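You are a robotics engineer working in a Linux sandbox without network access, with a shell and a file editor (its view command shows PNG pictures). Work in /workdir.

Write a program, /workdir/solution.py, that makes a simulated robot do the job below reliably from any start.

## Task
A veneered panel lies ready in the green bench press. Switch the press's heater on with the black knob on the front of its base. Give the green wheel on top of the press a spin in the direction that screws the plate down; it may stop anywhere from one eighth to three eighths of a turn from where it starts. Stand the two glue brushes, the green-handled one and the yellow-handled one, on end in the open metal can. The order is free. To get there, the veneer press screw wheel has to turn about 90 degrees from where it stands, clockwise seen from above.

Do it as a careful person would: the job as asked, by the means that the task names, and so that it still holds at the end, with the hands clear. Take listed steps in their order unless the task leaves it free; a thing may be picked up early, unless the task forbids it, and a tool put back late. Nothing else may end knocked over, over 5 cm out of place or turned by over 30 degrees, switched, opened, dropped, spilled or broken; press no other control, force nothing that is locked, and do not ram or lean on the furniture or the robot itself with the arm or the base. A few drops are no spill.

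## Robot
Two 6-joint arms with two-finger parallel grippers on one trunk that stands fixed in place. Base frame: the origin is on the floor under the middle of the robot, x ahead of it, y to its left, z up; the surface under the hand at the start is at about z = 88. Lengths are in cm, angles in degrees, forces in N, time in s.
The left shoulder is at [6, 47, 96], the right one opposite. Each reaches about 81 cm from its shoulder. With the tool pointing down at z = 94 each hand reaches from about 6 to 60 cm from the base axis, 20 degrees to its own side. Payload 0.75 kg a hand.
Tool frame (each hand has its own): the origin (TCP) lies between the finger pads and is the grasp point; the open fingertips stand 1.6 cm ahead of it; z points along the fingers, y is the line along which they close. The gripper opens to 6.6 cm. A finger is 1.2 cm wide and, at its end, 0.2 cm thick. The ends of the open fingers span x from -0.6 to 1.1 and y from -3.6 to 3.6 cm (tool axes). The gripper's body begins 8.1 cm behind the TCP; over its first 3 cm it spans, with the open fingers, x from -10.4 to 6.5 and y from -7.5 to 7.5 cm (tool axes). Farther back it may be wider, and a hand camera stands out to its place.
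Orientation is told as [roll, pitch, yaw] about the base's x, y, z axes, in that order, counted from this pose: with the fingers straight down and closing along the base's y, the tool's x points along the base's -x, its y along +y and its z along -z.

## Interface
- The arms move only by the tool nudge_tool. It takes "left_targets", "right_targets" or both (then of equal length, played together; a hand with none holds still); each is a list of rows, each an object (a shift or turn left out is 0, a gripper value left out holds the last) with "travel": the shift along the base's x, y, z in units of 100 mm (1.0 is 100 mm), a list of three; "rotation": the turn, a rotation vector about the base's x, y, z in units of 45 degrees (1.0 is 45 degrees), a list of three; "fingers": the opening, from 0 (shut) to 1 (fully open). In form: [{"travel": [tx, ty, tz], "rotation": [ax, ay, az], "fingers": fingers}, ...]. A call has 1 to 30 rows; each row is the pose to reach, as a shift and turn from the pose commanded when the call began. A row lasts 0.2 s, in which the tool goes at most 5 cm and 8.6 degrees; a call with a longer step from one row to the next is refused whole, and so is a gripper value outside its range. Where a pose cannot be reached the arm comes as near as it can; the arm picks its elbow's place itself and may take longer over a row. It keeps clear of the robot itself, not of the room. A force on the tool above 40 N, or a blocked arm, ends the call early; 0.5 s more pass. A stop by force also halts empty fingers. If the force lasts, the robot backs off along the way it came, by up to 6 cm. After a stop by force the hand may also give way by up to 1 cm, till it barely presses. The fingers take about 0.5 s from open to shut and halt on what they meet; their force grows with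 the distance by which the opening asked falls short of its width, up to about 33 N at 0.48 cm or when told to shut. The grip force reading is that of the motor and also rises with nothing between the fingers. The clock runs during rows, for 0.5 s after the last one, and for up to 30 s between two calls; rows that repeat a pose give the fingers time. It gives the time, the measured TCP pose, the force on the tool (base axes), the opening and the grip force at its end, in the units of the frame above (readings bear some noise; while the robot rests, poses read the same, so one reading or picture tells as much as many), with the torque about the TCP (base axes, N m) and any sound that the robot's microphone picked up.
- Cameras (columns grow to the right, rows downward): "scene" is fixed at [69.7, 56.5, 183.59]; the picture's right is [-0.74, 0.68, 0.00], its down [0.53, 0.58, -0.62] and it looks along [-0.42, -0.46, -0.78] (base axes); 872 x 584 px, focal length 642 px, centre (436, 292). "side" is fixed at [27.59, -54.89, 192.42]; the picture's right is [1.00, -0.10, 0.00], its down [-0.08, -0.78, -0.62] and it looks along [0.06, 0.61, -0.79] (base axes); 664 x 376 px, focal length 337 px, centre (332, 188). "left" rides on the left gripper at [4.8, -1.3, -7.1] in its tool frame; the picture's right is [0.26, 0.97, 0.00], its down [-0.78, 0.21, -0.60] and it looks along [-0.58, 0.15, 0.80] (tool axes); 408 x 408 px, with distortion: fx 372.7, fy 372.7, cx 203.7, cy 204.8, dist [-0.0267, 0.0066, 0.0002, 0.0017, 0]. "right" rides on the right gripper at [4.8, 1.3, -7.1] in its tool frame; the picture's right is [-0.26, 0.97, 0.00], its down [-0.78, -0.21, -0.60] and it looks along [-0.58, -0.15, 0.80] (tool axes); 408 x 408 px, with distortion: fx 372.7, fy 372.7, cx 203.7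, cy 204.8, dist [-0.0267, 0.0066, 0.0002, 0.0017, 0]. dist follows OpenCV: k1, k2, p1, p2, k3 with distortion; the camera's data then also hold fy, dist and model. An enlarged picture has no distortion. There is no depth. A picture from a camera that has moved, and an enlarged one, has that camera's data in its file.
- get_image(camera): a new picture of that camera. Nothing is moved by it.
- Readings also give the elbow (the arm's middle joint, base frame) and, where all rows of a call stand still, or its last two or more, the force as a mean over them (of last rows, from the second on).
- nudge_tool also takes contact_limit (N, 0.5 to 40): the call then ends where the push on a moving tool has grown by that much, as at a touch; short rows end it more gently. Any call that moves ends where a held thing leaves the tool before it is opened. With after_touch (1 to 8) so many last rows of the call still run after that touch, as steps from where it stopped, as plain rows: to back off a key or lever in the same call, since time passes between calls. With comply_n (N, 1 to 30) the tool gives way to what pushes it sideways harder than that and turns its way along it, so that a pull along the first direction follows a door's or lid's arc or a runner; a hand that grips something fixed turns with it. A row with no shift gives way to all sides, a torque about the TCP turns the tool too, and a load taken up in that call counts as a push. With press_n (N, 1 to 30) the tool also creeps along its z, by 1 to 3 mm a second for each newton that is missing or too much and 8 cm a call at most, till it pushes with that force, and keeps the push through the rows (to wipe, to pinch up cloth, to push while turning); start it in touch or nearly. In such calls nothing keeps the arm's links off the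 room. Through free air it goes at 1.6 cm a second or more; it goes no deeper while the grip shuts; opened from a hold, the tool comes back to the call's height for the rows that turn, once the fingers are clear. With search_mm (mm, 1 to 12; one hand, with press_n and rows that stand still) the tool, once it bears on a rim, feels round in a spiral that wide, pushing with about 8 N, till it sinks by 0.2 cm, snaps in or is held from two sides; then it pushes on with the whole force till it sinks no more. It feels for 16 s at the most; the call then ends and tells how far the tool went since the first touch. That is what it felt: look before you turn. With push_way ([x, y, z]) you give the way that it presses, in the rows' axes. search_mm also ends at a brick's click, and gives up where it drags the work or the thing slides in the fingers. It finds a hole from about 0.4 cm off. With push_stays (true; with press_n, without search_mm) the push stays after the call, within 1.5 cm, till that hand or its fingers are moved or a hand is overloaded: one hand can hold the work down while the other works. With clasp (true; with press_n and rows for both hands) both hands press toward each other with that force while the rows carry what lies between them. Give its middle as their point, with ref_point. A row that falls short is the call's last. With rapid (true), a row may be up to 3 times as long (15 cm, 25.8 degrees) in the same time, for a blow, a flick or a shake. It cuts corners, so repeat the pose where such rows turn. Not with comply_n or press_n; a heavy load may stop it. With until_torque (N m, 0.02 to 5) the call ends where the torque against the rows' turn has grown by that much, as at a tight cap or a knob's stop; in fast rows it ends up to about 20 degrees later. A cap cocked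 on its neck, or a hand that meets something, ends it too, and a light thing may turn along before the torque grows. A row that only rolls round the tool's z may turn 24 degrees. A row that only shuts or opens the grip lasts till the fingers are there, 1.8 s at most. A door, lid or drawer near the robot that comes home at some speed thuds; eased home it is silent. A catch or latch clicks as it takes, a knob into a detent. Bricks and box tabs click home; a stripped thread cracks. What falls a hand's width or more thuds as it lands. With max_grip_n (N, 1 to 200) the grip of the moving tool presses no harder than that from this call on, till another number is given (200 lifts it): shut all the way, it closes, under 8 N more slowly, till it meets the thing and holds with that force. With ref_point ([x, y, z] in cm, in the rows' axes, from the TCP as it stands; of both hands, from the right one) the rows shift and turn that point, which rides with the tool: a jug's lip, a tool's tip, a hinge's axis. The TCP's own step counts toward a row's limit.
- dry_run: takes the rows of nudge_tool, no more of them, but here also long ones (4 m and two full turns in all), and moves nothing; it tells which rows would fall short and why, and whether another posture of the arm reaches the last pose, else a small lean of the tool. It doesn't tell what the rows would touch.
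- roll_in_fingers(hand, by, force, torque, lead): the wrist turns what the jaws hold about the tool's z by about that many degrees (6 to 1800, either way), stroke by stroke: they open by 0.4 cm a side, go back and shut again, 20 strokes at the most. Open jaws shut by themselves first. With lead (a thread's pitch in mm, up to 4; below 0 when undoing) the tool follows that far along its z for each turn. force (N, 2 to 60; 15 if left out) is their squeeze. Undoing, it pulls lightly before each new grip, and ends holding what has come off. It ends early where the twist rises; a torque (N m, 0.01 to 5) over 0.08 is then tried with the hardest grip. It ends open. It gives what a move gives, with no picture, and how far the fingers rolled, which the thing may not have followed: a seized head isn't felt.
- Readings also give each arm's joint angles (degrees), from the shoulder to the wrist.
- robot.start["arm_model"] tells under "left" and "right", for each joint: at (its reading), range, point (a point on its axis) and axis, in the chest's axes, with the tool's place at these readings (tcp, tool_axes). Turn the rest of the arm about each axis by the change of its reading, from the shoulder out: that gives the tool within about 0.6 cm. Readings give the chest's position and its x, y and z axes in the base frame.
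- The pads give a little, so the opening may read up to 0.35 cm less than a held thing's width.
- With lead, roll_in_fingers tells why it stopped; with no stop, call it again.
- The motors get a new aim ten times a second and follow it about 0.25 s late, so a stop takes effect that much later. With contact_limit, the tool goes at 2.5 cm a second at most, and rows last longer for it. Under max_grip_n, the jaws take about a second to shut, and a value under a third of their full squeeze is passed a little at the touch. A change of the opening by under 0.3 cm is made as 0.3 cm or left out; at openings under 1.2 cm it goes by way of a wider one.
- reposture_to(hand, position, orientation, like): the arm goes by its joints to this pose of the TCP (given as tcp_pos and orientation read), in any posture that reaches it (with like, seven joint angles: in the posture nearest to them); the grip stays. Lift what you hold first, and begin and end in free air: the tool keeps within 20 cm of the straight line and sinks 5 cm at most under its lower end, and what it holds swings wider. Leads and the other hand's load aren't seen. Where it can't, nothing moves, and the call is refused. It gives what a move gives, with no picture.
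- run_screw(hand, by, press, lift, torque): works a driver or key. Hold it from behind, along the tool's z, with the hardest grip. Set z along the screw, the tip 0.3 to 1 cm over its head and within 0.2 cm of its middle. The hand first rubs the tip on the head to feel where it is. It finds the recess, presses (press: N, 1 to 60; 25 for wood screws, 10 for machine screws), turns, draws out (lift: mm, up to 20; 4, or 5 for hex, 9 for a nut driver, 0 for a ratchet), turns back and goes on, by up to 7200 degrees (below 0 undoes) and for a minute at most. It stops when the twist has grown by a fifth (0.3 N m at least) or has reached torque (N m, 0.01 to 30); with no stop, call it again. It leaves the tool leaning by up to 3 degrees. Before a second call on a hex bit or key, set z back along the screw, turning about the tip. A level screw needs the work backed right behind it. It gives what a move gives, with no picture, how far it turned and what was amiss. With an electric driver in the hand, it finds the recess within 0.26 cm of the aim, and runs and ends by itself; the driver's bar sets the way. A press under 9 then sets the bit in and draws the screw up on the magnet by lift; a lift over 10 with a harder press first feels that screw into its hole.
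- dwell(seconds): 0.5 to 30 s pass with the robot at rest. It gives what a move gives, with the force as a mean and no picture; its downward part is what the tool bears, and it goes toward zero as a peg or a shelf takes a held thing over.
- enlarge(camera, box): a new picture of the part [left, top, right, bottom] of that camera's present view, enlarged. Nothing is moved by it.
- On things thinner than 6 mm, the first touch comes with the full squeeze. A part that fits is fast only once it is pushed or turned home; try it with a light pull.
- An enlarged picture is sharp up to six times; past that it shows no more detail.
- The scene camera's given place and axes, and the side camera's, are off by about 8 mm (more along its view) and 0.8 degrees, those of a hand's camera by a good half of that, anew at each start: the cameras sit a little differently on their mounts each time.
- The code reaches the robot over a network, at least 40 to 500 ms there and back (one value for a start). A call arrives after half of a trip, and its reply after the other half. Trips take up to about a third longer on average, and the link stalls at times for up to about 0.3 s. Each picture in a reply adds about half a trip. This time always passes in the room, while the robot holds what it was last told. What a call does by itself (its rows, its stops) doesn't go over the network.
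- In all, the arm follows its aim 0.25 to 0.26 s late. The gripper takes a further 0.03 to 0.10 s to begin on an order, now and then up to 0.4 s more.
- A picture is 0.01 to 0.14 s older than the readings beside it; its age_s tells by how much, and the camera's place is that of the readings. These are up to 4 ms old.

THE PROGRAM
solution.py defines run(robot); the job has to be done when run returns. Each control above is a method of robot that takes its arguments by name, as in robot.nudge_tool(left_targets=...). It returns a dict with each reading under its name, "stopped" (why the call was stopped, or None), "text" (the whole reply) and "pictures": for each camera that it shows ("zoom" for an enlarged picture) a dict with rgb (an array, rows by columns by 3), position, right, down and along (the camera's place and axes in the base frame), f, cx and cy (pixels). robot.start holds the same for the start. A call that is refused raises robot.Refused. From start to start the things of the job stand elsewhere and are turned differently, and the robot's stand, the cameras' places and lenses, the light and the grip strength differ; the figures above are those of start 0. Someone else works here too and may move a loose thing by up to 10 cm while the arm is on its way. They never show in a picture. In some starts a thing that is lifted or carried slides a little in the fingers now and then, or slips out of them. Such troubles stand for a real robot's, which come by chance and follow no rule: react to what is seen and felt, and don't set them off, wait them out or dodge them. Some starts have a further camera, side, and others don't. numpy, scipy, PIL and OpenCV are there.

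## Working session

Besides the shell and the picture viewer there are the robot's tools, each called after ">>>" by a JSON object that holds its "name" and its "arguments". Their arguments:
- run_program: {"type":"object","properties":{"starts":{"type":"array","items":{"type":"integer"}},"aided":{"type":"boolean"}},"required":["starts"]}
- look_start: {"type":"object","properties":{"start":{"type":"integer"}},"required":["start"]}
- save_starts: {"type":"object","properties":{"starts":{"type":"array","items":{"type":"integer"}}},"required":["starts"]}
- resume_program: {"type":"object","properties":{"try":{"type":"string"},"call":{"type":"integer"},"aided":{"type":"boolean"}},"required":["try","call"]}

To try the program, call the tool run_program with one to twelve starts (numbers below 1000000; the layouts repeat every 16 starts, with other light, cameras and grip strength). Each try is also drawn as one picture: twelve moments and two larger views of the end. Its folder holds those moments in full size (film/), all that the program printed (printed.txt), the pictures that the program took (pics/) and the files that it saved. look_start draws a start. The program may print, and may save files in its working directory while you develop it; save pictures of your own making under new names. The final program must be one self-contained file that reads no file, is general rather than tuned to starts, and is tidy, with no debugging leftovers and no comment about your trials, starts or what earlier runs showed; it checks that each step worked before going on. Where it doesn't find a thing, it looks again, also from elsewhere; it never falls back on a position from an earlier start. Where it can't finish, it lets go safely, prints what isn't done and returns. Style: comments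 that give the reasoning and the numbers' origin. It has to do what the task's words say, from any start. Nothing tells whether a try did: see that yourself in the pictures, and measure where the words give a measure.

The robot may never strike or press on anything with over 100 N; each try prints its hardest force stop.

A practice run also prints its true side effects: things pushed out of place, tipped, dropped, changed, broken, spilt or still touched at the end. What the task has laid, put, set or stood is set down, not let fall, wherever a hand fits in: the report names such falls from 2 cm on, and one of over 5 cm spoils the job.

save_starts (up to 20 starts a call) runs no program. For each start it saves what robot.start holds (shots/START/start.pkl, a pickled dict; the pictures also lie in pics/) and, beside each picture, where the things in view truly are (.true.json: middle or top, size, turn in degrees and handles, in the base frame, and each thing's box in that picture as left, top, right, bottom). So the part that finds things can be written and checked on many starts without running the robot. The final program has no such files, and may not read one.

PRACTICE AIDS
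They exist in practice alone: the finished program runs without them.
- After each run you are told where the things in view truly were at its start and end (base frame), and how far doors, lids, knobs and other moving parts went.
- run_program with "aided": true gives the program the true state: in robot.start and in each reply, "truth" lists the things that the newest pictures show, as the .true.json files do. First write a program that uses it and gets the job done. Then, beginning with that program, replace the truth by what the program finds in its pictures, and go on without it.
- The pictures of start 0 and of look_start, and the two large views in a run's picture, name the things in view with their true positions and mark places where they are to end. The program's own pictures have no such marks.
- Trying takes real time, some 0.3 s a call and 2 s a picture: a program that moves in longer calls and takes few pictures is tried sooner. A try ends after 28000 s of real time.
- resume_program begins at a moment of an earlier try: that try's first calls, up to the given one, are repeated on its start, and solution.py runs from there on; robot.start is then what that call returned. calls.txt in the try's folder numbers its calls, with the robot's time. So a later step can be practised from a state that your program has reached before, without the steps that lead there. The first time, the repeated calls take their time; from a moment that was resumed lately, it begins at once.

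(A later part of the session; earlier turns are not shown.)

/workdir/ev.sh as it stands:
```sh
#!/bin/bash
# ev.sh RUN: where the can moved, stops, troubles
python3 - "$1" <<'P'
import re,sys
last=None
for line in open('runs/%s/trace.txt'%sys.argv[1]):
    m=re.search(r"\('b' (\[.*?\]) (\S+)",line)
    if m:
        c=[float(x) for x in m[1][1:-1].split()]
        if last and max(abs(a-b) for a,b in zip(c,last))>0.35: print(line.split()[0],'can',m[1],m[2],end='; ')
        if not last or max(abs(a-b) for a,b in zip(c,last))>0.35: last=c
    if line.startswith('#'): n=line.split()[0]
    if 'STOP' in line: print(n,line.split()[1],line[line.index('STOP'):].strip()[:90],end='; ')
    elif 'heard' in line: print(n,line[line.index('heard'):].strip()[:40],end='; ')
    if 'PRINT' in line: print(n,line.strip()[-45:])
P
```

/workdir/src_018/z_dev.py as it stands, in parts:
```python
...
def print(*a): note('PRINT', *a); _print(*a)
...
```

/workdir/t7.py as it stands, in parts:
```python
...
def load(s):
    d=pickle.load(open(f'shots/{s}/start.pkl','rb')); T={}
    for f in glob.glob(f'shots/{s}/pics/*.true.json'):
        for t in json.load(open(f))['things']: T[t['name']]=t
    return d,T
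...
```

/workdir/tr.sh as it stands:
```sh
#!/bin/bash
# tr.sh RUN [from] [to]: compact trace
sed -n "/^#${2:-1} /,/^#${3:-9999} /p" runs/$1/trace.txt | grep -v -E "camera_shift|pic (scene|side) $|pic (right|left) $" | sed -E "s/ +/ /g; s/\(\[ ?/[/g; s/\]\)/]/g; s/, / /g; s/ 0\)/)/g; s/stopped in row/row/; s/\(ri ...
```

>>> {"name": "run_program", "arguments": {"starts": [96,97,98,99,101,102,103,105,110,111], "aided": true}}

```text
start 96: the program ran to its end; ended at 247 s after 163 calls; force stops 0; side effects: none; picture: runs/019_start96/film.png
truly, at the start (base frame, cm): veneer press heater switch middle [46.8, 36.0, 91.6], turned to -0.0 degrees (shut 0.0, open 90.0); veneer press screw wheel middle [62.7, 23.0, 122.3], turned to 0.0 degrees (shut 0.0, open 1800.0); glue brush middle [33.9, -11.6, 88.6], turned 105.0 degrees; boiler can middle [45.0, -8.0, 93.5], turned 0.0 degrees; hide glue brush middle [35.7, -27.2, 88.6], turned 7.0 degrees; glue rag middle [35.3, -44.7, 88.3], its own corners [[26.9, -52.5, 88.4], [42.6, -53.0, 88.3], [43.4, -37.3, 88.3], [27.7, -36.8, 88.4]], 100% lying open; brad tacker trigger middle [60.8, -67.0, 104.3], slid to -0.0 (shut 0.0, open 0.4); veneer press platen middle [63.0, 23.0, 103.2], slid to 0.0 (shut 0.0, open 4.0); brad tacker safety nose middle [57.6, -67.0, 89.1], slid to -0.0 (shut 0.0, open 0.4); tack cloth middle [36.2, 73.3, 80.3], its own corners [[28.6, 63.9, 80.4], [45.2, 65.7, 80.4], [43.6, 82.3, 80.3], [27.0, 80.5, 80.4]], 100% lying open; laid-up veneer panel middle [63.0, 23.0, 97.4], turned 0.0 degrees
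truly, at the end (base frame, cm): veneer press heater switch middle [46.8, 36.0, 91.6], turned to 90.0 degrees (shut 0.0, open 90.0); veneer press screw wheel middle [63.0, 23.3, 122.3], turned to 86.0 degrees (shut 0.0, open 1800.0); glue brush middle [41.3, -8.4, 98.1], turned 12.0 degrees; boiler can middle [45.7, -8.5, 93.5], turned 6.0 degrees; hide glue brush middle [50.0, -9.5, 98.2], turned -176.0 degrees; glue rag middle [35.3, -44.7, 88.3], its own corners [[26.9, -52.5, 88.4], [42.6, -53.0, 88.3], [43.4, -37.3, 88.3], [27.7, -36.8, 88.4]], 100% lying open; brad tacker trigger middle [60.8, -67.0, 104.3], slid to -0.0 (shut 0.0, open 0.4); veneer press platen middle [63.0, 23.0, 103.0], slid to 0.19 (shut 0.0, open 4.0); brad tacker safety nose middle [57.6, -67.0, 89.1], slid to -0.0 (shut 0.0, open 0.4)
truly, parts that move: veneer press heater switch turns from 0 (shut) to 90 (open) degrees: -0 at the start, -0 to 90 on the way, 90 at the end; veneer press screw wheel turns from 0 (shut) to 1800 (open) degrees: 0 at the start, 0 to 86 on the way, 86 at the end; brad tacker trigger slides from 0 (shut) to 4 (open) mm: -0 at the start, -0 to -0 on the way, -0 at the end; veneer press platen slides from 0 (shut) to 40 (open) mm: 0 at the start, 0 to 1.9 on the way, 1.9 at the end; brad tacker safety nose slides from 0 (shut) to 4 (open) mm: -0 at the start, -0 to -0 on the way, -0 at the end; knob drawer slides from 0 (shut) to 306 (open) mm: 0 at the start, 0 to 0 on the way, 0 at the end; glide drawer slides from 0 (shut) to 306 (open) mm: 0 at the start, 0 to 0 on the way, 0 at the end; clamp cupboard door turns from 0 (shut) to 100 (open) degrees: 0 at the start, 0 to 0 on the way, 0 at the end
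Trouble in standing the yellow brush in the can: it does not lie where it was seen
Trouble in standing the yellow brush in the can: stopped in row 6 (right hand): the held thing left the tool; the commanded pose is now the measured one
The whole job is done.

start 97: the program ran to its end; ended at 276 s after 175 calls; force stops 0; side effects: none; picture: runs/019_start97/film.png
truly, at the start (base frame, cm): veneer press heater switch middle [56.8, 36.0, 91.6], turned to -0.0 degrees (shut 0.0, open 90.0); veneer press screw wheel middle [72.7, 23.0, 122.3], turned to 0.0 degrees (shut 0.0, open 1800.0); glue brush middle [46.8, -18.6, 88.6], turned 13.0 degrees; boiler can middle [48.0, 0.4, 93.5], turned -1.0 degrees; hide glue brush middle [52.8, -30.4, 88.6], turned 178.0 degrees; glue rag middle [45.3, -44.7, 88.3], its own corners [[36.9, -52.5, 88.4], [52.6, -53.0, 88.3], [53.4, -37.3, 88.3], [37.7, -36.8, 88.4]], 100% lying open
truly, at the end (base frame, cm): veneer press heater switch middle [56.8, 36.0, 91.6], turned to 88.5 degrees (shut 0.0, open 90.0); veneer press screw wheel middle [72.7, 23.0, 122.3], turned to 0.0 degrees (shut 0.0, open 1800.0); glue brush middle [48.5, -1.5, 96.2], turned 53.0 degrees; boiler can middle [50.3, -0.1, 93.5], turned -3.0 degrees; hide glue brush middle [54.4, -1.6, 98.1], turned -29.0 degrees; glue rag middle [45.3, -44.7, 88.3], its own corners [[36.9, -52.5, 88.4], [52.6, -53.0, 88.3], [53.4, -37.3, 88.3], [37.7, -36.8, 88.4]], 100% lying open
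truly, parts that move: veneer press heater switch turns from 0 (shut) to 90 (open) degrees: -0 at the start, -0 to 88.7 on the way, 88.5 at the end; veneer press screw wheel turns from 0 (shut) to 1800 (open) degrees: 0 at the start, 0 to 0 on the way, 0 at the end; veneer press platen slides from 0 (shut) to 40 (open) mm: 0 at the start, 0 to 0 on the way, 0 at the end
Trouble in turning the wheel: it has turned by 0 degrees
Trouble in turning the wheel: it has turned by -0 degrees
Trouble in turning the wheel: it has turned by -0 degrees
Trouble in turning the wheel: it has turned by -0 degrees
Trouble in turning the wheel: it has turned by -0 degrees
Not done: turning the wheel

start 98: the program ran to its end; ended at 267 s after 152 calls; force stops 0; side effects: boiler can was pushed out of place; picture: runs/019_start98/film.png
truly, at the start (base frame, cm): veneer press heater switch middle [56.8, 36.0, 91.6], turned to -0.0 degrees (shut 0.0, open 90.0); veneer press screw wheel middle [72.7, 23.0, 122.3], turned to 0.0 degrees (shut 0.0, open 1800.0); glue brush middle [49.5, -16.2, 88.6], turned 153.0 degrees; boiler can middle [47.4, -0.9, 93.5], turned -84.0 degrees; hide glue brush middle [53.1, -27.0, 88.6], turned 178.0 degrees; glue rag middle [45.3, -44.7, 88.3], its own corners [[36.9, -52.5, 88.4], [52.6, -53.0, 88.3], [53.4, -37.3, 88.3], [37.7, -36.8, 88.4]], 100% lying open
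truly, at the end (base frame, cm): veneer press heater switch middle [56.8, 36.0, 91.6], turned to 90.0 degrees (shut 0.0, open 90.0); veneer press screw wheel middle [73.0, 23.3, 122.3], turned to 84.7 degrees (shut 0.0, open 1800.0); glue brush middle [50.5, -1.1, 96.6], turned -146.0 degrees; boiler can middle [52.7, 0.9, 93.5], turned -128.0 degrees; hide glue brush middle [51.3, 0.3, 96.7], turned -156.0 degrees; glue rag middle [45.3, -44.7, 88.3], its own corners [[36.9, -52.5, 88.4], [52.6, -53.0, 88.3], [53.4, -37.3, 88.3], [37.7, -36.8, 88.4]], 100% lying open
truly, parts that move: veneer press heater switch turns from 0 (shut) to 90 (open) degrees: -0 at the start, -0 to 90 on the way, 90 at the end; veneer press screw wheel turns from 0 (shut) to 1800 (open) degrees: 0 at the start, 0 to 84.9 on the way, 84.7 at the end; veneer press platen slides from 0 (shut) to 40 (open) mm: 0 at the start, 0 to 1.9 on the way, 1.9 at the end; brad tacker safety nose slides from 0 (shut) to 4 (open) mm: -0 at the start, -0 to -0 on the way, -0 at the end
Trouble in standing the yellow brush in the can: it does not lie where it was seen
Trouble in standing the yellow brush in the can: it does not lie where it was seen
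The whole job is done.

start 99: the program ran to its end; ended at 223 s after 148 calls; force stops 0; side effects: none; picture: runs/019_start99/film.png
truly, at the start (base frame, cm): veneer press heater switch middle [46.8, 36.0, 91.6], turned to -0.0 degrees (shut 0.0, open 90.0); veneer press screw wheel middle [62.7, 23.0, 122.3], turned to 0.0 degrees (shut 0.0, open 1800.0); glue brush middle [36.0, -22.6, 88.6], turned 10.0 degrees; boiler can middle [33.8, -4.3, 93.5], turned 84.0 degrees; hide glue brush middle [45.5, -28.5, 88.6], turned 3.0 degrees; glue rag middle [35.3, -44.7, 88.3], its own corners [[26.9, -52.5, 88.4], [42.6, -53.0, 88.3], [43.4, -37.3, 88.3], [27.7, -36.8, 88.4]], 100% lying open; brad tacker trigger middle [60.8, -67.0, 104.3], slid to -0.0 (shut 0.0, open 0.4); veneer press platen middle [63.0, 23.0, 103.2], slid to 0.0 (shut 0.0, open 4.0); brad tacker safety nose middle [57.6, -67.0, 89.1], slid to -0.0 (shut 0.0, open 0.4); tack cloth middle [36.2, 73.3, 80.3], its own corners [[28.6, 63.9, 80.4], [45.2, 65.7, 80.4], [43.6, 82.3, 80.3], [27.0, 80.5, 80.4]], 100% lying open
truly, at the end (base frame, cm): veneer press heater switch middle [46.8, 36.0, 91.6], turned to 90.0 degrees (shut 0.0, open 90.0); veneer press screw wheel middle [63.0, 23.3, 122.3], turned to 87.3 degrees (shut 0.0, open 1800.0); glue brush middle [29.2, -7.6, 98.1], turned 29.0 degrees; boiler can middle [33.1, -5.4, 93.5], turned 74.0 degrees; hide glue brush middle [37.5, -4.6, 98.1], turned -159.0 degrees; glue rag middle [35.3, -44.7, 88.3], its own corners [[26.9, -52.5, 88.4], [42.6, -53.0, 88.3], [43.4, -37.3, 88.3], [27.7, -36.8, 88.4]], 100% lying open; brad tacker trigger middle [60.8, -67.0, 104.3], slid to -0.0 (shut 0.0, open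 0.4); veneer press platen middle [63.0, 23.0, 103.0], slid to 0.19 (shut 0.0, open 4.0); brad tacker safety nose middle [57.6, -67.0, 89.1], slid to -0.0 (shut 0.0, open 0.4)
truly, parts that move: veneer press heater switch turns from 0 (shut) to 90 (open) degrees: -0 at the start, -0 to 90 on the way, 90 at the end; veneer press screw wheel turns from 0 (shut) to 1800 (open) degrees: 0 at the start, 0 to 87.3 on the way, 87.3 at the end; brad tacker trigger slides from 0 (shut) to 4 (open) mm: -0 at the start, -0 to -0 on the way, -0 at the end; veneer press platen slides from 0 (shut) to 40 (open) mm: 0 at the start, 0 to 1.9 on the way, 1.9 at the end; brad tacker safety nose slides from 0 (shut) to 4 (open) mm: -0 at the start, -0 to -0 on the way, -0 at the end
Trouble in standing the green brush in the can: it does not lie where it was seen
The whole job is done.

start 101: the program ran to its end; ended at 247 s after 128 calls; force stops 0; side effects: none; picture: runs/019_start101/film.png
truly, at the start (base frame, cm): veneer press heater switch middle [51.8, 41.0, 91.6], turned to -0.0 degrees (shut 0.0, open 90.0); veneer press screw wheel middle [67.7, 28.0, 122.3], turned to 0.0 degrees (shut 0.0, open 1800.0); glue brush middle [45.0, -15.2, 88.6], turned -28.0 degrees; boiler can middle [43.2, 2.0, 93.5], turned -173.0 degrees; hide glue brush middle [52.2, -32.2, 88.6], turned -93.0 degrees; glue rag middle [40.3, -39.7, 88.3], its own corners [[31.9, -47.5, 88.4], [47.6, -48.0, 88.3], [48.4, -32.3, 88.3], [32.7, -31.8, 88.4]], 100% lying open; brad tacker trigger middle [65.8, -62.0, 104.3], slid to -0.0 (shut 0.0, open 0.4); sander battery middle [46.0, -83.0, 101.0], turned -90.0 degrees; veneer press platen middle [68.0, 28.0, 103.2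], slid to 0.0 (shut 0.0, open 4.0); brad tacker safety nose middle [62.6, -62.0, 89.1], slid to -0.0 (shut 0.0, open 0.4)
truly, at the end (base frame, cm): veneer press heater switch middle [51.8, 41.0, 91.6], turned to 89.1 degrees (shut 0.0, open 90.0); veneer press screw wheel middle [68.0, 28.3, 122.3], turned to 84.2 degrees (shut 0.0, open 1800.0); glue brush middle [39.0, 1.2, 98.1], turned 13.0 degrees; boiler can middle [43.5, 1.7, 93.5], turned -173.0 degrees; hide glue brush middle [46.1, -1.7, 98.2], turned -46.0 degrees; glue rag middle [40.3, -39.7, 88.3], its own corners [[31.9, -47.5, 88.4], [47.6, -48.0, 88.3], [48.4, -32.3, 88.3], [32.7, -31.8, 88.4]], 100% lying open; brad tacker trigger middle [65.8, -62.0, 104.3], slid to -0.0 (shut 0.0, open 0.4); sander battery middle [46.0, -83.0, 101.0], turned -90.0 degrees; veneer press platen middle [68.0, 28.0, 103.0], slid to 0.19 (shut 0.0, open 4.0)
truly, parts that move: veneer press heater switch turns from 0 (shut) to 90 (open) degrees: -0 at the start, -0 to 89.1 on the way, 89.1 at the end; veneer press screw wheel turns from 0 (shut) to 1800 (open) degrees: 0 at the start, 0 to 84.2 on the way, 84.2 at the end; brad tacker trigger slides from 0 (shut) to 4 (open) mm: -0 at the start, -0 to -0 on the way, -0 at the end; veneer press platen slides from 0 (shut) to 40 (open) mm: 0 at the start, 0 to 1.9 on the way, 1.9 at the end; brad tacker safety nose slides from 0 (shut) to 4 (open) mm: -0 at the start, -0 to -0 on the way, -0 at the end; palm sander pad turns from 0 (shut) to 360 (open) degrees: -0 at the start, -0 to -0 on the way, -0 at the end
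The whole job is done.

start 102: the program ran to its end; ended at 241 s after 128 calls; force stops 0; side effects: none; picture: runs/019_start102/film.png
truly, at the start (base frame, cm): veneer press heater switch middle [51.8, 31.0, 91.6], turned to -0.0 degrees (shut 0.0, open 90.0); veneer press screw wheel middle [67.7, 18.0, 122.3], turned to 0.0 degrees (shut 0.0, open 1800.0); glue brush middle [50.3, -24.0, 88.6], turned 0.0 degrees; boiler can middle [47.8, -13.3, 93.5], turned 0.0 degrees; hide glue brush middle [41.7, -32.8, 88.6], turned 160.0 degrees; glue rag middle [40.3, -49.7, 88.3], its own corners [[31.9, -57.5, 88.4], [47.6, -58.0, 88.3], [48.4, -42.3, 88.3], [32.7, -41.8, 88.4]], 100% lying open; tack cloth middle [41.2, 68.3, 80.3], its own corners [[33.6, 58.9, 80.4], [50.2, 60.7, 80.4], [48.6, 77.3, 80.3], [32.0, 75.5, 80.4]], 100% lying open
truly, at the end (base frame, cm): veneer press heater switch middle [51.8, 31.0, 91.6], turned to 90.0 degrees (shut 0.0, open 90.0); veneer press screw wheel middle [68.0, 18.3, 122.3], turned to 92.3 degrees (shut 0.0, open 1800.0); glue brush middle [44.1, -10.5, 98.1], turned -35.0 degrees; boiler can middle [47.7, -13.1, 93.5], turned 2.0 degrees; hide glue brush middle [52.3, -13.1, 98.2], turned -4.0 degrees; glue rag middle [40.3, -49.7, 88.3], its own corners [[31.9, -57.5, 88.4], [47.6, -58.0, 88.3], [48.4, -42.3, 88.3], [32.7, -41.8, 88.4]], 100% lying open; tack cloth middle [41.2, 68.3, 80.3], its own corners [[33.6, 58.9, 80.4], [50.2, 60.7, 80.4], [48.6, 77.3, 80.3], [32.0, 75.5, 80.4]], 100% lying open
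truly, parts that move: veneer press heater switch turns from 0 (shut) to 90 (open) degrees: -0 at the start, -0 to 90 on the way, 90 at the end; veneer press screw wheel turns from 0 (shut) to 1800 (open) degrees: 0 at the start, 0 to 92.3 on the way, 92.3 at the end; veneer press platen slides from 0 (shut) to 40 (open) mm: 0 at the start, 0 to 2.1 on the way, 2.1 at the end
The whole job is done.

start 103: the program ran to its end; ended at 216 s after 132 calls; force stops 2, the hardest at 70 N; side effects: none; picture: runs/019_start103/film.png
truly, at the start (base frame, cm): veneer press heater switch middle [56.8, 36.0, 91.6], turned to -0.0 degrees (shut 0.0, open 90.0); veneer press screw wheel middle [72.7, 23.0, 122.3], turned to 0.0 degrees (shut 0.0, open 1800.0); glue brush middle [55.3, -19.0, 88.6], turned 0.0 degrees; boiler can middle [42.8, -1.7, 93.5], turned 55.0 degrees; hide glue brush middle [58.7, -28.1, 88.6], turned -169.0 degrees; glue rag middle [45.3, -44.7, 88.3], its own corners [[36.9, -52.5, 88.4], [52.6, -53.0, 88.3], [53.4, -37.3, 88.3], [37.7, -36.8, 88.4]], 100% lying open
truly, at the end (base frame, cm): veneer press heater switch middle [56.8, 36.0, 91.6], turned to 88.3 degrees (shut 0.0, open 90.0); veneer press screw wheel middle [72.9, 23.3, 122.3], turned to 64.8 degrees (shut 0.0, open 1800.0); glue brush middle [39.1, -3.7, 98.1], turned 23.0 degrees; boiler can middle [43.1, -1.8, 93.5], turned 59.0 degrees; hide glue brush middle [47.6, -1.6, 98.2], turned -8.0 degrees; glue rag middle [45.3, -44.7, 88.3], its own corners [[36.9, -52.5, 88.4], [52.6, -53.0, 88.3], [53.4, -37.3, 88.3], [37.7, -36.8, 88.4]], 100% lying open
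truly, parts that move: veneer press heater switch turns from 0 (shut) to 90 (open) degrees: -0 at the start, -0 to 88.3 on the way, 88.3 at the end; veneer press screw wheel turns from 0 (shut) to 1800 (open) degrees: 0 at the start, 0 to 81.1 on the way, 64.8 at the end; veneer press platen slides from 0 (shut) to 40 (open) mm: 0 at the start, 0 to 1.8 on the way, 1.4 at the end; brad tacker trigger slides from 0 (shut) to 4 (open) mm: -0 at the start, -0 to -0 on the way, -0 at the end
The whole job is done.

start 105: the program ran to its end; ended at 216 s after 145 calls; force stops 0; side effects: none; picture: runs/019_start105/film.png
truly, at the start (base frame, cm): veneer press heater switch middle [56.8, 36.0, 91.6], turned to -0.0 degrees (shut 0.0, open 90.0); veneer press screw wheel middle [72.7, 23.0, 122.3], turned to 0.0 degrees (shut 0.0, open 1800.0); glue brush middle [55.5, -14.4, 88.6], turned -85.0 degrees; boiler can middle [41.1, -9.3, 93.5], turned -1.0 degrees; hide glue brush middle [45.0, -32.6, 88.6], turned 177.0 degrees; glue rag middle [45.3, -44.7, 88.3], its own corners [[36.9, -52.5, 88.4], [52.6, -53.0, 88.3], [53.4, -37.3, 88.3], [37.7, -36.8, 88.4]], 100% lying open
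truly, at the end (base frame, cm): veneer press heater switch middle [56.8, 36.0, 91.6], turned to 90.0 degrees (shut 0.0, open 90.0); veneer press screw wheel middle [73.0, 23.3, 122.3], turned to 85.8 degrees (shut 0.0, open 1800.0); glue brush middle [42.7, -10.5, 96.2], turned -55.0 degrees; boiler can middle [40.7, -9.2, 93.5], turned 3.0 degrees; hide glue brush middle [36.3, -9.0, 98.1], turned 161.0 degrees; glue rag middle [45.3, -44.7, 88.3], its own corners [[36.9, -52.5, 88.4], [52.6, -53.0, 88.3], [53.4, -37.3, 88.3], [37.7, -36.8, 88.4]], 100% lying open
truly, parts that move: veneer press heater switch turns from 0 (shut) to 90 (open) degrees: -0 at the start, -0 to 90 on the way, 90 at the end; veneer press screw wheel turns from 0 (shut) to 1800 (open) degrees: 0 at the start, 0 to 85.8 on the way, 85.8 at the end; veneer press platen slides from 0 (shut) to 40 (open) mm: 0 at the start, 0 to 1.9 on the way, 1.9 at the end; brad tacker trigger slides from 0 (shut) to 4 (open) mm: -0 at the start, -0 to -0 on the way, -0 at the end; brad tacker safety nose slides from 0 (shut) to 4 (open) mm: -0 at the start, -0 to -0 on the way, -0 at the end
Trouble in standing the yellow brush in the can: it does not lie where it was seen
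The whole job is done.

start 110: the program ran to its end; ended at 198 s after 132 calls; force stops 0; side effects: none; picture: runs/019_start110/film.png
truly, at the start (base frame, cm): veneer press heater switch middle [46.8, 36.0, 91.6], turned to -0.0 degrees (shut 0.0, open 90.0); veneer press screw wheel middle [62.7, 23.0, 122.3], turned to 0.0 degrees (shut 0.0, open 1800.0); glue brush middle [33.1, -20.4, 88.6], turned 5.0 degrees; boiler can middle [37.7, 4.4, 93.5], turned -142.0 degrees; hide glue brush middle [46.6, -26.5, 88.6], turned -177.0 degrees; glue rag middle [35.3, -44.7, 88.3], its own corners [[26.9, -52.5, 88.4], [42.6, -53.0, 88.3], [43.4, -37.3, 88.3], [27.7, -36.8, 88.4]], 100% lying open; brad tacker trigger middle [60.8, -67.0, 104.3], slid to -0.0 (shut 0.0, open 0.4); veneer press platen middle [63.0, 23.0, 103.2], slid to 0.0 (shut 0.0, open 4.0); brad tacker safety nose middle [57.6, -67.0, 89.1], slid to -0.0 (shut 0.0, open 0.4); tack cloth middle [36.2, 73.3, 80.3], its own corners [[28.6, 63.9, 80.4], [45.2, 65.7, 80.4], [43.6, 82.3, 80.3], [27.0, 80.5, 80.4]], 100% lying open; laid-up veneer panel middle [63.0, 23.0, 97.4], turned 0.0 degrees; sander battery middle [41.0, -88.0, 101.0], turned -90.0 degrees
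truly, at the end (base frame, cm): veneer press heater switch middle [46.8, 36.0, 91.6], turned to 90.0 degrees (shut 0.0, open 90.0); veneer press screw wheel middle [63.0, 23.3, 122.3], turned to 90.9 degrees (shut 0.0, open 1800.0); glue brush middle [32.9, 3.2, 98.1], turned 12.0 degrees; boiler can middle [37.2, 4.1, 93.5], turned -143.0 degrees; hide glue brush middle [41.7, 4.1, 98.2], turned 1.0 degrees; glue rag middle [35.3, -44.7, 88.3], its own corners [[26.9, -52.5, 88.4], [42.6, -53.0, 88.3], [43.4, -37.3, 88.3], [27.7, -36.8, 88.4]], 100% lying open; brad tacker trigger middle [60.8, -67.0, 104.3], slid to -0.0 (shut 0.0, open 0.4); veneer press platen middle [63.0, 23.0, 103.0], slid to 0.2 (shut 0.0, open 4.0); brad tacker safety nose middle [57.6, -67.0, 89.1], slid to -0.0 (shut 0.0, open 0.4); laid-up veneer panel middle [63.0, 23.0, 97.4], turned 0.0 degrees
truly, parts that move: veneer press heater switch turns from 0 (shut) to 90 (open) degrees: -0 at the start, -0 to 90 on the way, 90 at the end; veneer press screw wheel turns from 0 (shut) to 1800 (open) degrees: 0 at the start, 0 to 90.9 on the way, 90.9 at the end; brad tacker trigger slides from 0 (shut) to 4 (open) mm: -0 at the start, -0 to -0 on the way, -0 at the end; veneer press platen slides from 0 (shut) to 40 (open) mm: 0 at the start, 0 to 2 on the way, 2 at the end; brad tacker safety nose slides from 0 (shut) to 4 (open) mm: -0 at the start, -0 to -0 on the way, -0 at the end; knob drawer slides from 0 (shut) to 306 (open) mm: 0 at the start, 0 to 0 on the way, 0 at the end; glide drawer slides from 0 (shut) to 306 (open) mm: 0 at the start, 0 to 0 on the way, 0 at the end; clamp cupboard door turns from 0 (shut) to 100 (open) degrees: 0 at the start, 0 to 0 on the way, 0 at the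 end
The whole job is done.

start 111: the program ran to its end; ended at 324 s after 225 calls; force stops 0; side effects: none; picture: runs/019_start111/film.png
truly, at the start (base frame, cm): veneer press heater switch middle [46.8, 31.0, 91.6], turned to -0.0 degrees (shut 0.0, open 90.0); veneer press screw wheel middle [62.7, 18.0, 122.3], turned to 0.0 degrees (shut 0.0, open 1800.0); glue brush middle [31.6, -23.4, 88.6], turned -161.0 degrees; boiler can middle [34.0, -9.9, 93.5], turned 109.0 degrees; hide glue brush middle [37.2, -33.6, 88.6], turned 11.0 degrees; glue rag middle [35.3, -49.7, 88.3], its own corners [[26.9, -57.5, 88.4], [42.6, -58.0, 88.3], [43.4, -42.3, 88.3], [27.7, -41.8, 88.4]], 100% lying open; brad tacker trigger middle [60.8, -72.0, 104.3], slid to -0.0 (shut 0.0, open 0.4); tack cloth middle [36.2, 68.3, 80.3], its own corners [[28.6, 58.9, 80.4], [45.2, 60.7, 80.4], [43.6, 77.3, 80.3], [27.0, 75.5, 80.4]], 100% lying open
truly, at the end (base frame, cm): veneer press heater switch middle [46.8, 31.0, 91.6], turned to 89.8 degrees (shut 0.0, open 90.0); veneer press screw wheel middle [63.0, 18.3, 122.3], turned to 89.1 degrees (shut 0.0, open 1800.0); glue brush middle [34.2, -11.5, 96.1], turned -48.0 degrees; boiler can middle [32.7, -10.0, 93.5], turned 114.0 degrees; hide glue brush middle [28.5, -11.3, 98.1], turned 32.0 degrees; glue rag middle [35.3, -49.7, 88.3], its own corners [[26.9, -57.5, 88.4], [42.6, -58.0, 88.3], [43.4, -42.3, 88.3], [27.7, -41.8, 88.4]], 100% lying open; brad tacker trigger middle [60.8, -72.0, 104.3], slid to -0.0 (shut 0.0, open 0.4); tack cloth middle [36.2, 68.3, 80.3], its own corners [[28.6, 58.9, 80.4], [45.2, 60.7, 80.4], [43.6, 77.3, 80.3], [27.0, 75.5, 80.4]], 100% lying open
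truly, parts that move: veneer press heater switch turns from 0 (shut) to 90 (open) degrees: -0 at the start, -0 to 90 on the way, 89.8 at the end; veneer press screw wheel turns from 0 (shut) to 1800 (open) degrees: 0 at the start, 0 to 89.1 on the way, 89.1 at the end; brad tacker trigger slides from 0 (shut) to 4 (open) mm: -0 at the start, -0 to -0 on the way, -0 at the end; veneer press platen slides from 0 (shut) to 40 (open) mm: 0 at the start, 0 to 2 on the way, 2 at the end; brad tacker safety nose slides from 0 (shut) to 4 (open) mm: -0 at the start, -0 to -0 on the way, -0 at the end
Trouble in switching the heater on: the knob does not stay on
The whole job is done.
```

```bash
cd /workdir && W=170 ./tr.sh 019_start97 1 34
```

```text
#1 pic scene [('g' [46.8 -18.6 88.6] 13.0 0 1.2) ('b' [48.0 0.4 93.5] -1.0 0 11.0) ('h' [52.8 -30.4 88.6] 178.0 0 1.2)]
 spot_can -> [47.58 0.2 99. ]
 spot_things -> ([72.98 23.38 122.3 ] [47.58 0.2  99. ])
 crank_azimuth -> 174.07138499375438
 crank_azimuth -> 184.41490999028545
 wheel_state -> ((179.24314749201992) (0.0))
 plan_crank -> (5 -20)
#5 travel l t6 n12 p [ 53.27 28.04 129.1 ] F [-12 6 -10] w 6.60 q [23 -3 72 -4 44 4] 
 find_crank -> [ 67.22 22.83 121.84]| x [-0.04] on 24/30
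#7 crank_stroke l t8 n4 p [ 61.52 24.82 127.45] F [-16 5 -9] w 6.60 q [22 10 65 -4 28 4] 
 find_crank -> None| x [0.47] on 21/30
#9 crank_stroke l t11 n4 p [ 54.15 27.56 128.89] F [16 -6 11] w 6.60 q [23 0 68 -4 47 4] 
 crank_azimuth -> 174.1830098767845
 crank_azimuth -> 184.2479335269158
 wheel_state -> ((179.21547170185016) (0.0276757901697664))
PRINT Trouble in turning the wheel: it has turned by 0 degrees
#12 set_fingers l t13 n3 p [ 54.05 27.57 128.81] F [14 -5 9] w 6.60 q [23 0 68 -4 47 4] max_grip_n=200 
#13 withdraw l t16 n7 p [ 47.27 29.92 134.21] F [ 3 0 -8] w 6.60 q [24 -9 66 -5 58 4] 
 crank_azimuth -> 174.4875582124773
 crank_azimuth -> 184.5092673418136
 wheel_state -> ((179.49841277714543) (-0.2552652851255317))
 plan_crank -> (5 -20)
#16 travel l t18 n3 p [ 52.13 28.49 131.47] F [ 0 -1 6] w 6.60 q [23 -5 71 -4 44 4] 
 find_crank -> [ 67.5 22.68 121.66]| x [0.28] on 18/22
#18 crank_stroke l t21 n5 p [ 61.85 24.73 126.5 ] F [-14 6 -8] w 6.60 q [23 11 66 -6 27 6] 
 find_crank -> None| x [1.58] on 17/30
#20 crank_stroke l t23 n4 p [ 54.4 27.61 128.79] F [16 -5 10] w 6.60 q [23 0 68 -4 47 4] 
 crank_azimuth -> 174.31586388162788
 crank_azimuth -> 184.4057000322589
 wheel_state -> ((179.36078195694338) (-0.1176344649234693))
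PRINT Trouble in turning the wheel: it has turned by -0 degrees
#23 set_fingers l t26 n3 p [ 54.25 27.63 128.7 ] F [15 -6 9] w 6.60 q [23 0 68 -4 47 4] max_grip_n=200 
#24 withdraw l t28 n7 p [ 47.47 29.85 134.07] F [ 4 0 -6] w 6.60 q [24 -8 66 -5 58 4] 
 crank_azimuth -> 174.3809259792877
 crank_azimuth -> 184.4275533423574
 wheel_state -> ((179.40423966082258) (-0.16109216880263943))
 plan_crank -> (5 -20)
#27 travel l t31 n3 p [ 52.08 28.55 131.51] F [ 0 -1 7] w 6.60 q [23 -5 72 -3 44 3] 
 find_crank -> [ 67.81 22.53 121.61]| x [-0.48] on 20/22
#29 crank_stroke l t33 n5 p [ 62.41 24.56 126.39] F [-17 6 -8] w 6.60 q [23 12 64 -6 28 6] 
 find_crank -> None| x [-2.36] on 18/30
#31 crank_stroke l t35 n4 p [ 54.29 27.31 128.49] F [11 -5 4] w 6.60 q [23 0 68 -4 46 4] 
 crank_azimuth -> 174.28095864888715
 crank_azimuth -> 184.24989065726615
 wheel_state -> ((179.26542465307665) (-0.02227716105673494))
PRINT Trouble in turning the wheel: it has turned by -0 degrees
#34 set_fingers l t38 n3 p [ 54.2 27.31 128.45] F [10 -4 2] w 6.60 q [23 0 68 -4 47 4] max_grip_n=200 
```

```bash
cd /workdir && W=190 ./tr.sh 019_start103 1 22; ./ev.sh 019_start103;  ./ev.sh 019_start98
```

```text
#1 pic scene [('g' [55.3 -19.0 88.6] 0.0 0 1.2) ('b' [42.8 -1.7 93.5] 55.0 0 11.0) ('h' [58.7 -28.1 88.6] -169.0 0 1.2)]
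 spot_can -> [43.23 -2.05 99. ]
 spot_things -> ([72.93 22.23 122.3 ] [43.23 -2.05 99. ])
 crank_azimuth -> 189.94324823931143
 crank_azimuth -> 182.933915892762
 wheel_state -> ((-173.5614179339633) (0.0))
 plan_crank -> (5 -20)
#5 travel l t5 n13 p [ 53.53 26.17 129.09] F [-11 7 -10] w 6.60 q [26 -1 70 -8 44 8] 
 find_crank -> [ 67.29 23.43 120.2 ]| x [-5.42] on 25/26
#7 crank_stroke l t7 n4 p [ 61.26 25.41 126.21] F [-1 -1 6] w 6.60 q [22 9 70 -3 24 3] 
 find_crank -> [ 67.21 24.38 121.21]| x [-5.27] on 26/27
#9 crank_stroke l t9 n4 p [ 66.95 24.24 125.07] F [-20 7 -9] w 6.60 q [21 19 61 -2 15 2] 
#10 set_fingers l t14 n3 p [ 67.42 25.11 125.33] F [-2 4 1] w 1.62 q [20 20 61 -3 15 4] max_grip_n=10 
#11 crank_stroke l t21 n29 p [ 73.86 31.47 125.5 ] F [-30 2 -6] w 1.48 q [ 10 34 38 27 26 -25] 
#12 set_fingers l t22 n3 p [ 74. 31.64 125.36] F [-7 1 0] w 6.56 q [ 10 34 38 27 26 -26] max_grip_n=200 
#13 crank_stroke l t23 n5 p [ 72.19 31.31 125.11] F [-22 2 -11] w 6.56 q [ 10 29 45 24 26 -20] STOP row 3 (left hand): the force on the tool passed its limit at 70 N (the readings are from a
 crank_azimuth -> 108.10469227749162
 crank_azimuth -> 105.17754408749741
 wheel_state -> ((106.64111818249452) (79.7974638835422))
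#16 travel l t26 n16 p [ 66.45 33.18 124.17] F [7 0 7] w 6.56 q [ 8 19 54 21 42 -15] STOP row 5 (left hand): the force on the tool passed its limit at 40 N (the readings are from after the 
#17 set_fingers l t27 n3 p [ 66.45 33.18 124.14] F [11 -1 9] w 6.56 q [ 8 19 54 21 42 -15] max_grip_n=200 
#18 withdraw l t29 n6 p [ 60.28 35.94 128.36] F [20 -3 12] w 6.56 q [ 6 7 62 22 47 -16] 
#19 travel l t32 n12 p [46.69 35.58 98.4 ] F [14 -5 1] w 6.56 q [ 23 -6 121 -30 31 43] 
 find_plate -> ([56.99 38.37 90.01] [-3.86 3.87 5.84])| x [-3.86 3.87 5.84] on 93/96
#21 switch_heater l t34 n2 p [49.74 37.76 94.16] F [-12 3 -1] w 6.56 q [ 17 3 118 -26 25 44] 
#13 crank_stroke STOP stopped in row 3 (left hand): the force on the tool passed its limit at 70 N (the rea; #16 travel STOP stopped in row 5 (left hand): the force on the tool passed its limit at 40 N (the rea; #34 heard: click; #132 PRINT The whole job is done.
#32 heard: click; #87 in the can: it does not lie where it was seen
#94 in the can: it does not lie where it was seen
#122 can [54.7 -1.6 93.5] -93.0; #140 can [52.8 0.8 93.6] -126.0; #152 PRINT The whole job is done.
```

```bash
cd /workdir && python3 - <<'E'
import cv2,numpy as np
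fs=['019_start97/fit006','019_start97/fit008','019_start97/fit019','019_start97/fit030','019_start103/fit006','019_start103/fit008']
ims=[cv2.imread('runs/%s.jpg'%f) for f in fs]
print([None if i is None else i.shape for i in ims])
cv2.imwrite('my/t.png',np.vstack([np.hstack(ims[:3]),np.hstack(ims[3:])]))
E
ls runs/019_start103 runs/019_start103/film | head -40
```

```text
[(408, 408, 3), (408, 408, 3), (408, 408, 3), (408, 408, 3), (408, 408, 3), (408, 408, 3)]
runs/019_start103:
calls.txt
film
film.png
fit004.jpg
fit006.jpg
fit008.jpg
fit015.jpg
fit020.jpg
fit022.jpg
fit024.jpg
fit026.jpg
fit028.jpg
fit030.jpg
fit032.jpg
fit038.jpg
fit045.jpg
fit047.jpg
fit049.jpg
fit051.jpg
fit056.jpg
fit064.jpg
fit088.jpg
fit091.jpg
fit093.jpg
fit095.jpg
fit097.jpg
fit101.jpg
fit109.jpg
fit131.jpg
log.pkl
pics
printed.txt
solution.py
trace.txt

runs/019_start103/film:
00_0s.png
01_7s.png
02_24s.png
```

View /workdir/my/t.png

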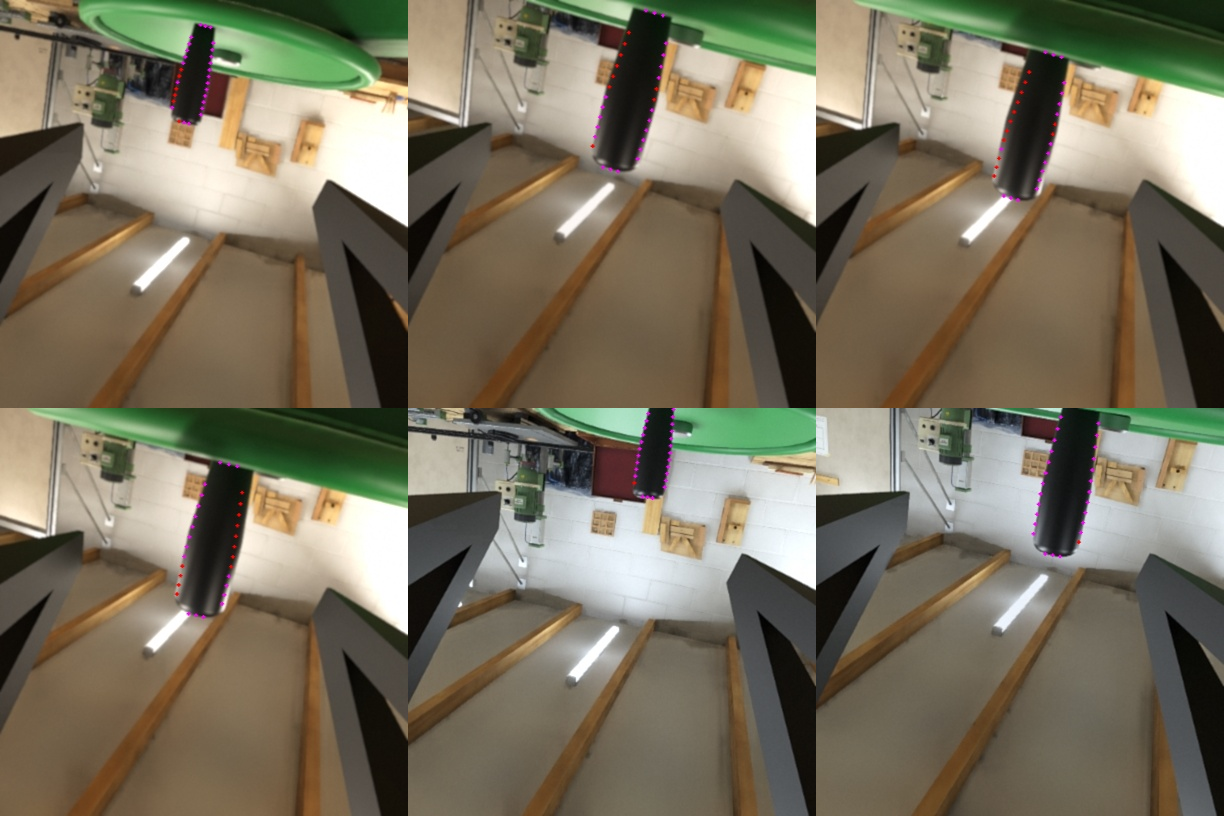

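```bash
cd /workdir && ls runs/019_start103/film runs/019_start103/pics | head -40; sed -n 9,19p runs/019_start103/calls.txt | cut -c1-200; grep -E "^#(13|16) " runs/019_start103/trace.txt
```

```text
runs/019_start103/film:
00_0s.png
01_7s.png
02_24s.png
03_42s.png
04_62s.png
05_80s.png
06_92s.png
07_112s.png
08_134s.png
09_161s.png
10_189s.png
11_216s.png

runs/019_start103/pics:
000_left.json
000_left.png
000_right.json
000_right.png
000_scene.json
000_scene.png
000_side.json
000_side.png
001_scene.json
001_scene.png
002_side.json
002_side.png
003_scene.json
003_scene.png
004_side.json
004_side.png
006_left.json
006_left.png
009_left.json
009_left.png
017_scene.json
017_scene.png
018_side.json
018_side.png
024_left.json
9 9.2 s nudge_tool
10 14.1 s nudge_tool
11 20.6 s nudge_tool
12 22.2 s nudge_tool
13 23.4 s nudge_tool
14 23.6 s get_image
15 23.9 s get_image
16 25.8 s nudge_tool
17 27.1 s nudge_tool
18 29.1 s nudge_tool
19 32.2 s nudge_tool
#13 crank_stroke l t23 n5 p [ 72.19 31.31 125.11] F [-22  2 -11] w 6.56 q [ 10 29 45 24 26 -20] STOP stopped in row 3 (left hand): the force on the tool passed its limit at 70 N (the readings are from after the 
#16 travel l t26 n16 p [ 66.45 33.18 124.17] F [7 0 7] w 6.56 q [ 8 19 54 21 42 -15] STOP stopped in row 5 (left hand): the force on the tool passed its limit at 40 N (the readings are from after the 
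```

```bash
cd /workdir && python3 - <<'E'
import cv2,numpy as np,json
ims=[]
for f in ('017_scene','018_side'):
    im=cv2.imread('runs/019_start103/pics/%s.png'%f); d=json.load(open('runs/019_start103/pics/%s.json'%f))
    p=np.array([69,31,123.])-d['position']; u=d['cx']+d['f']*(p@d['right'])/(p@d['along']); v=d['cy']+d['f']*(p@d['down'])/(p@d['along'])
    r=int(d['f']*22/(p@d['along'])); M=np.array([[300/r,0,300-u*300/r],[0,300/r,300-v*300/r]])
    ims.append(cv2.warpAffine(im,M,(600,600),flags=cv2.INTER_CUBIC))
cv2.imwrite('my/t.png',np.hstack(ims))
E
```

```text
(no output)
```

View /workdir/my/t.png

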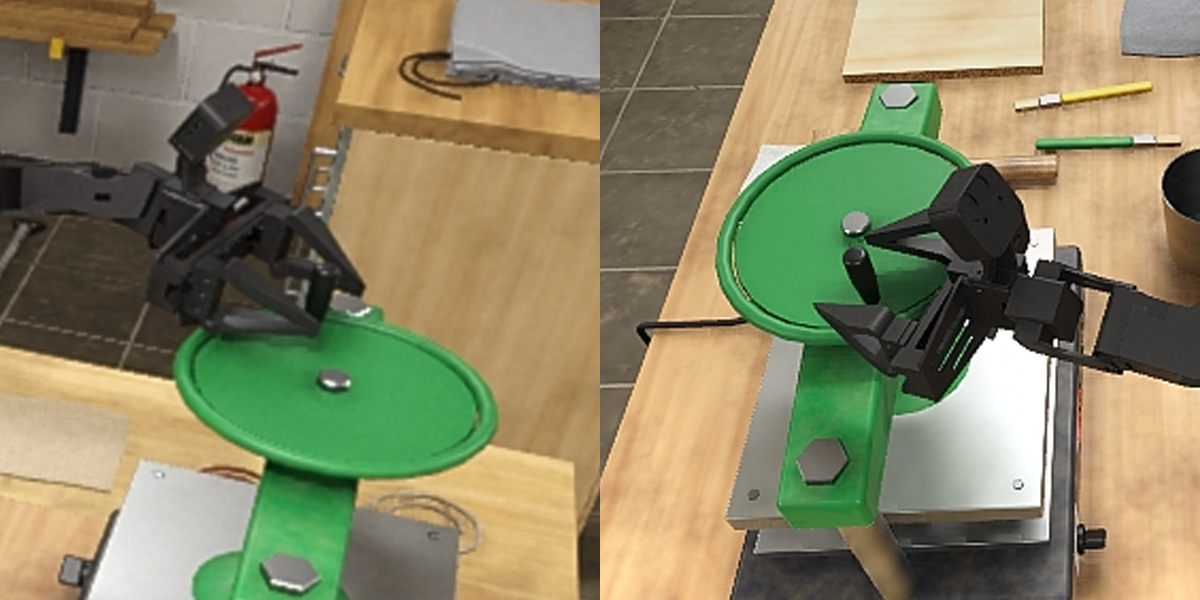

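```bash
cd /workdir && for d in runs/018_* runs/019_*; do echo -n "${d#runs/01?_start} "; grep -E "^#[0-9]+ (crank_stroke|set_fingers) l|find_crank|plan_crank" $d/trace.txt | sed -n '1p;4,9p' | sed -E "s/ +/ /g; s/^#[0-9]+ (crank_stroke|set_fingers) l t[0-9]+ n[0-9]+ p//; s/max_grip_n=[0-9]+//; s/ (find|plan)_crank ->//; s/\| x.*//; s/ q \[ ?-?[0-9]+ -?[0-9]+ ([0-9]+)[^]]*\]/ e\1/; s/F \[ ?(-?[0-9]+)[^]]*\]/F\1/; s/STOP.*/STOP/; s/ w [0-9.]+//; s/([0-9]\.[0-9])[0-9]/\1/g" | awk 'NR!=4 && NR!=6' | tr -d '\n'; echo; done
```

```text
45  (5, -20) [ 65.7 22.9 123.1] [ 65.4 22.9 127.4] F-19 e59  [ 72.9 29.8 127.5] F-29 e33  [ 60.2 34.6 130.1] F21 e51 
46  (15, -20) [ 56.0 23.0 122.7] [ 55.8 22.9 127.3 ] F-7 e75  [ 63.5 30.0 126.9] F-19 e63  [ 50.8 35.2 130.0] F12 e69 
67  (15, -20) [ 55.6 22.4 123.3] [ 55.1 22.3 128.0] F-12 e74  [ 63.3 29.7 127.8] F-18 e62  [ 50.5 34.2 130.7] F14 e67 
68  (15, -20) [ 56.0 23.0 122.3] [ 55.8 23.0 126.7] F-12 e76  [ 63.3 30.1 126.4] F-19 e65  [ 50.1 35.2 129.9] F13 e72 
72  (5, -20) [ 65.8 22.5 122.5] [ 65.7 22.7 126.8] F-20 e60  [ 73.1 29.1 126.5] F-33 e35  [ 60.8 35.3 129.7] F22 e52 
74  (5, -20) [ 65.7 22.4 122.8] [ 65.3 22.5 127.1] F-20 e60  [ 72.8 29.0 127.0] F-34 e34  [ 60.3 34.7 129.6] F15 e52 
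75  (15, -20) [ 61.0 28.4 122.3] [ 60.9 28.3 126.6] F-15 e70  [ 68.4 35.5 126.7] F-22 e50  [ 55.6 40.9 129.9] F16 e59 
76  (10, -20) [ 61.1 22.6 122.6 ] [ 60.7 22.5 127.0] F-14 e69  [ 69.1 29.3 126.9] F-24 e48  [ 56.3 34.0 129.0] F7 e58 
101  (15, -20) [ 61.2 28.2 122.1] [ 61.0 28.3 126.6] F-15 e69  [ 67.7 35.4 126.5] F-24 e53  [ 55.1 41.4 129.4] F16 e62 
102  (10, -20) [ 60.7 17.3 123.5] [ 60.5 17.3 127.8] F-15 e59  [ 67.6 24.3 127.5] F-27 e46  [ 55.1 30.2 130.2] F4 e54 
103  (5, -20) [ 67.2 24.3 121.2] [ 66.9 24.2 125.0] F-20 e61  [ 73.8 31.4 125.5 ] F-30 e38  [ 72.1 31.3 125.1] F-22 e45 STOP
105  (5, -20) [ 66.1 22.8 122.7] [ 65.8 23.0 127.3] F-16 e58  [ 72.7 30.1 126.9] F-25 e38  [ 59.9 35.9 129.8] F9 e53 
110  (15, -20) [ 55.8 22.9 122.7] [ 55.6 23.0 127.4] F-12 e75  [ 64.4 29.8 127.3] F-17 e60  [ 51.5 34.1 130.2] F14 e65 
111  (15, -20) [ 55.9 17.7 122.9] [ 55.6 17.7 127.4 ] F-13 e68  [ 63.2 24.4 126.9] F-23 e58  [ 50.7 30.1 129.7] F16 e67 
96  (15, -20) [ 55.8 22.8 122.7 ] [ 55.6 22.8 127.1] F-13 e76  [ 63.9 30.2 127.3] F-20 e62  [ 50.9 33.9 129.8] F11 e69 
97  (5, -20) None [ 54.1 27.5 128.8] F16 e68  (5, -20) [ 61.8 24.7 126.5 ] F-14 e66 
98  (5, -20) [ 65.9 23.1 122.7] [ 65.5 22.9 127.0] F-20 e60  [ 73.2 30.3 126.9] F-31 e35  [ 60.4 35.2 129.5] F21 e51 
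99  (15, -20) [ 55.6 22.4 123.3] [ 55.5 22.4 128.0] F-8 e74  [ 62.8 29.9 127.6] F-18 e64  [ 50.4 35.1 130.6] F14 e68 
```

```bash
cd /workdir && sed -n 1,30p t9.py | cut -c1-220
```

```text
exec(open('tv.py').read())
exec(open('src/c_arm.py').read())
def pic(e):
    p=Picture(e['data'],e['pose'][1]@e['shift'])
    for pts in (finger_points(e['w'],1),finger_points(e['w'],-1),e['load']):
        if len(pts): p.hide(carried(e['pose'],pts))
    return p
def logs(d): return pickle.load(open(f'runs/{d}/log.pkl','rb'))
if __name__=='__main__':
  L=logs('014_start0')
  for h in (0.75,0.79,0.83,0.87):
    HANDLE_HALF['yellow']=h; o=''
    for e in L:
        if e['n'] in (62,64,66,68):
            b,ends=fit_brush(pic(e),'yellow',Brush(np.array([35.4,-27.7,89]),heading(187)) if e['n']>62 else Brush(np.array([37.2,-29,88.6]),heading(184)))
            o+=str(b.centre)+' %.3f '%fit_outline.last[0][5]
    print(h,o)
  # bench edge
  import meas
  for s in (0,2,5,15):
    c=meas.cam(f'shots/{s}/pics/000_scene') if False else None
  c=meas.cam('start0/pics/000_scene')
  for u in ((280,165),(650,495),(60,8),(490,583)):
    r=meas.ray(c,u); print(c['position']+r*(88-c['position'][2])/r[2])
```

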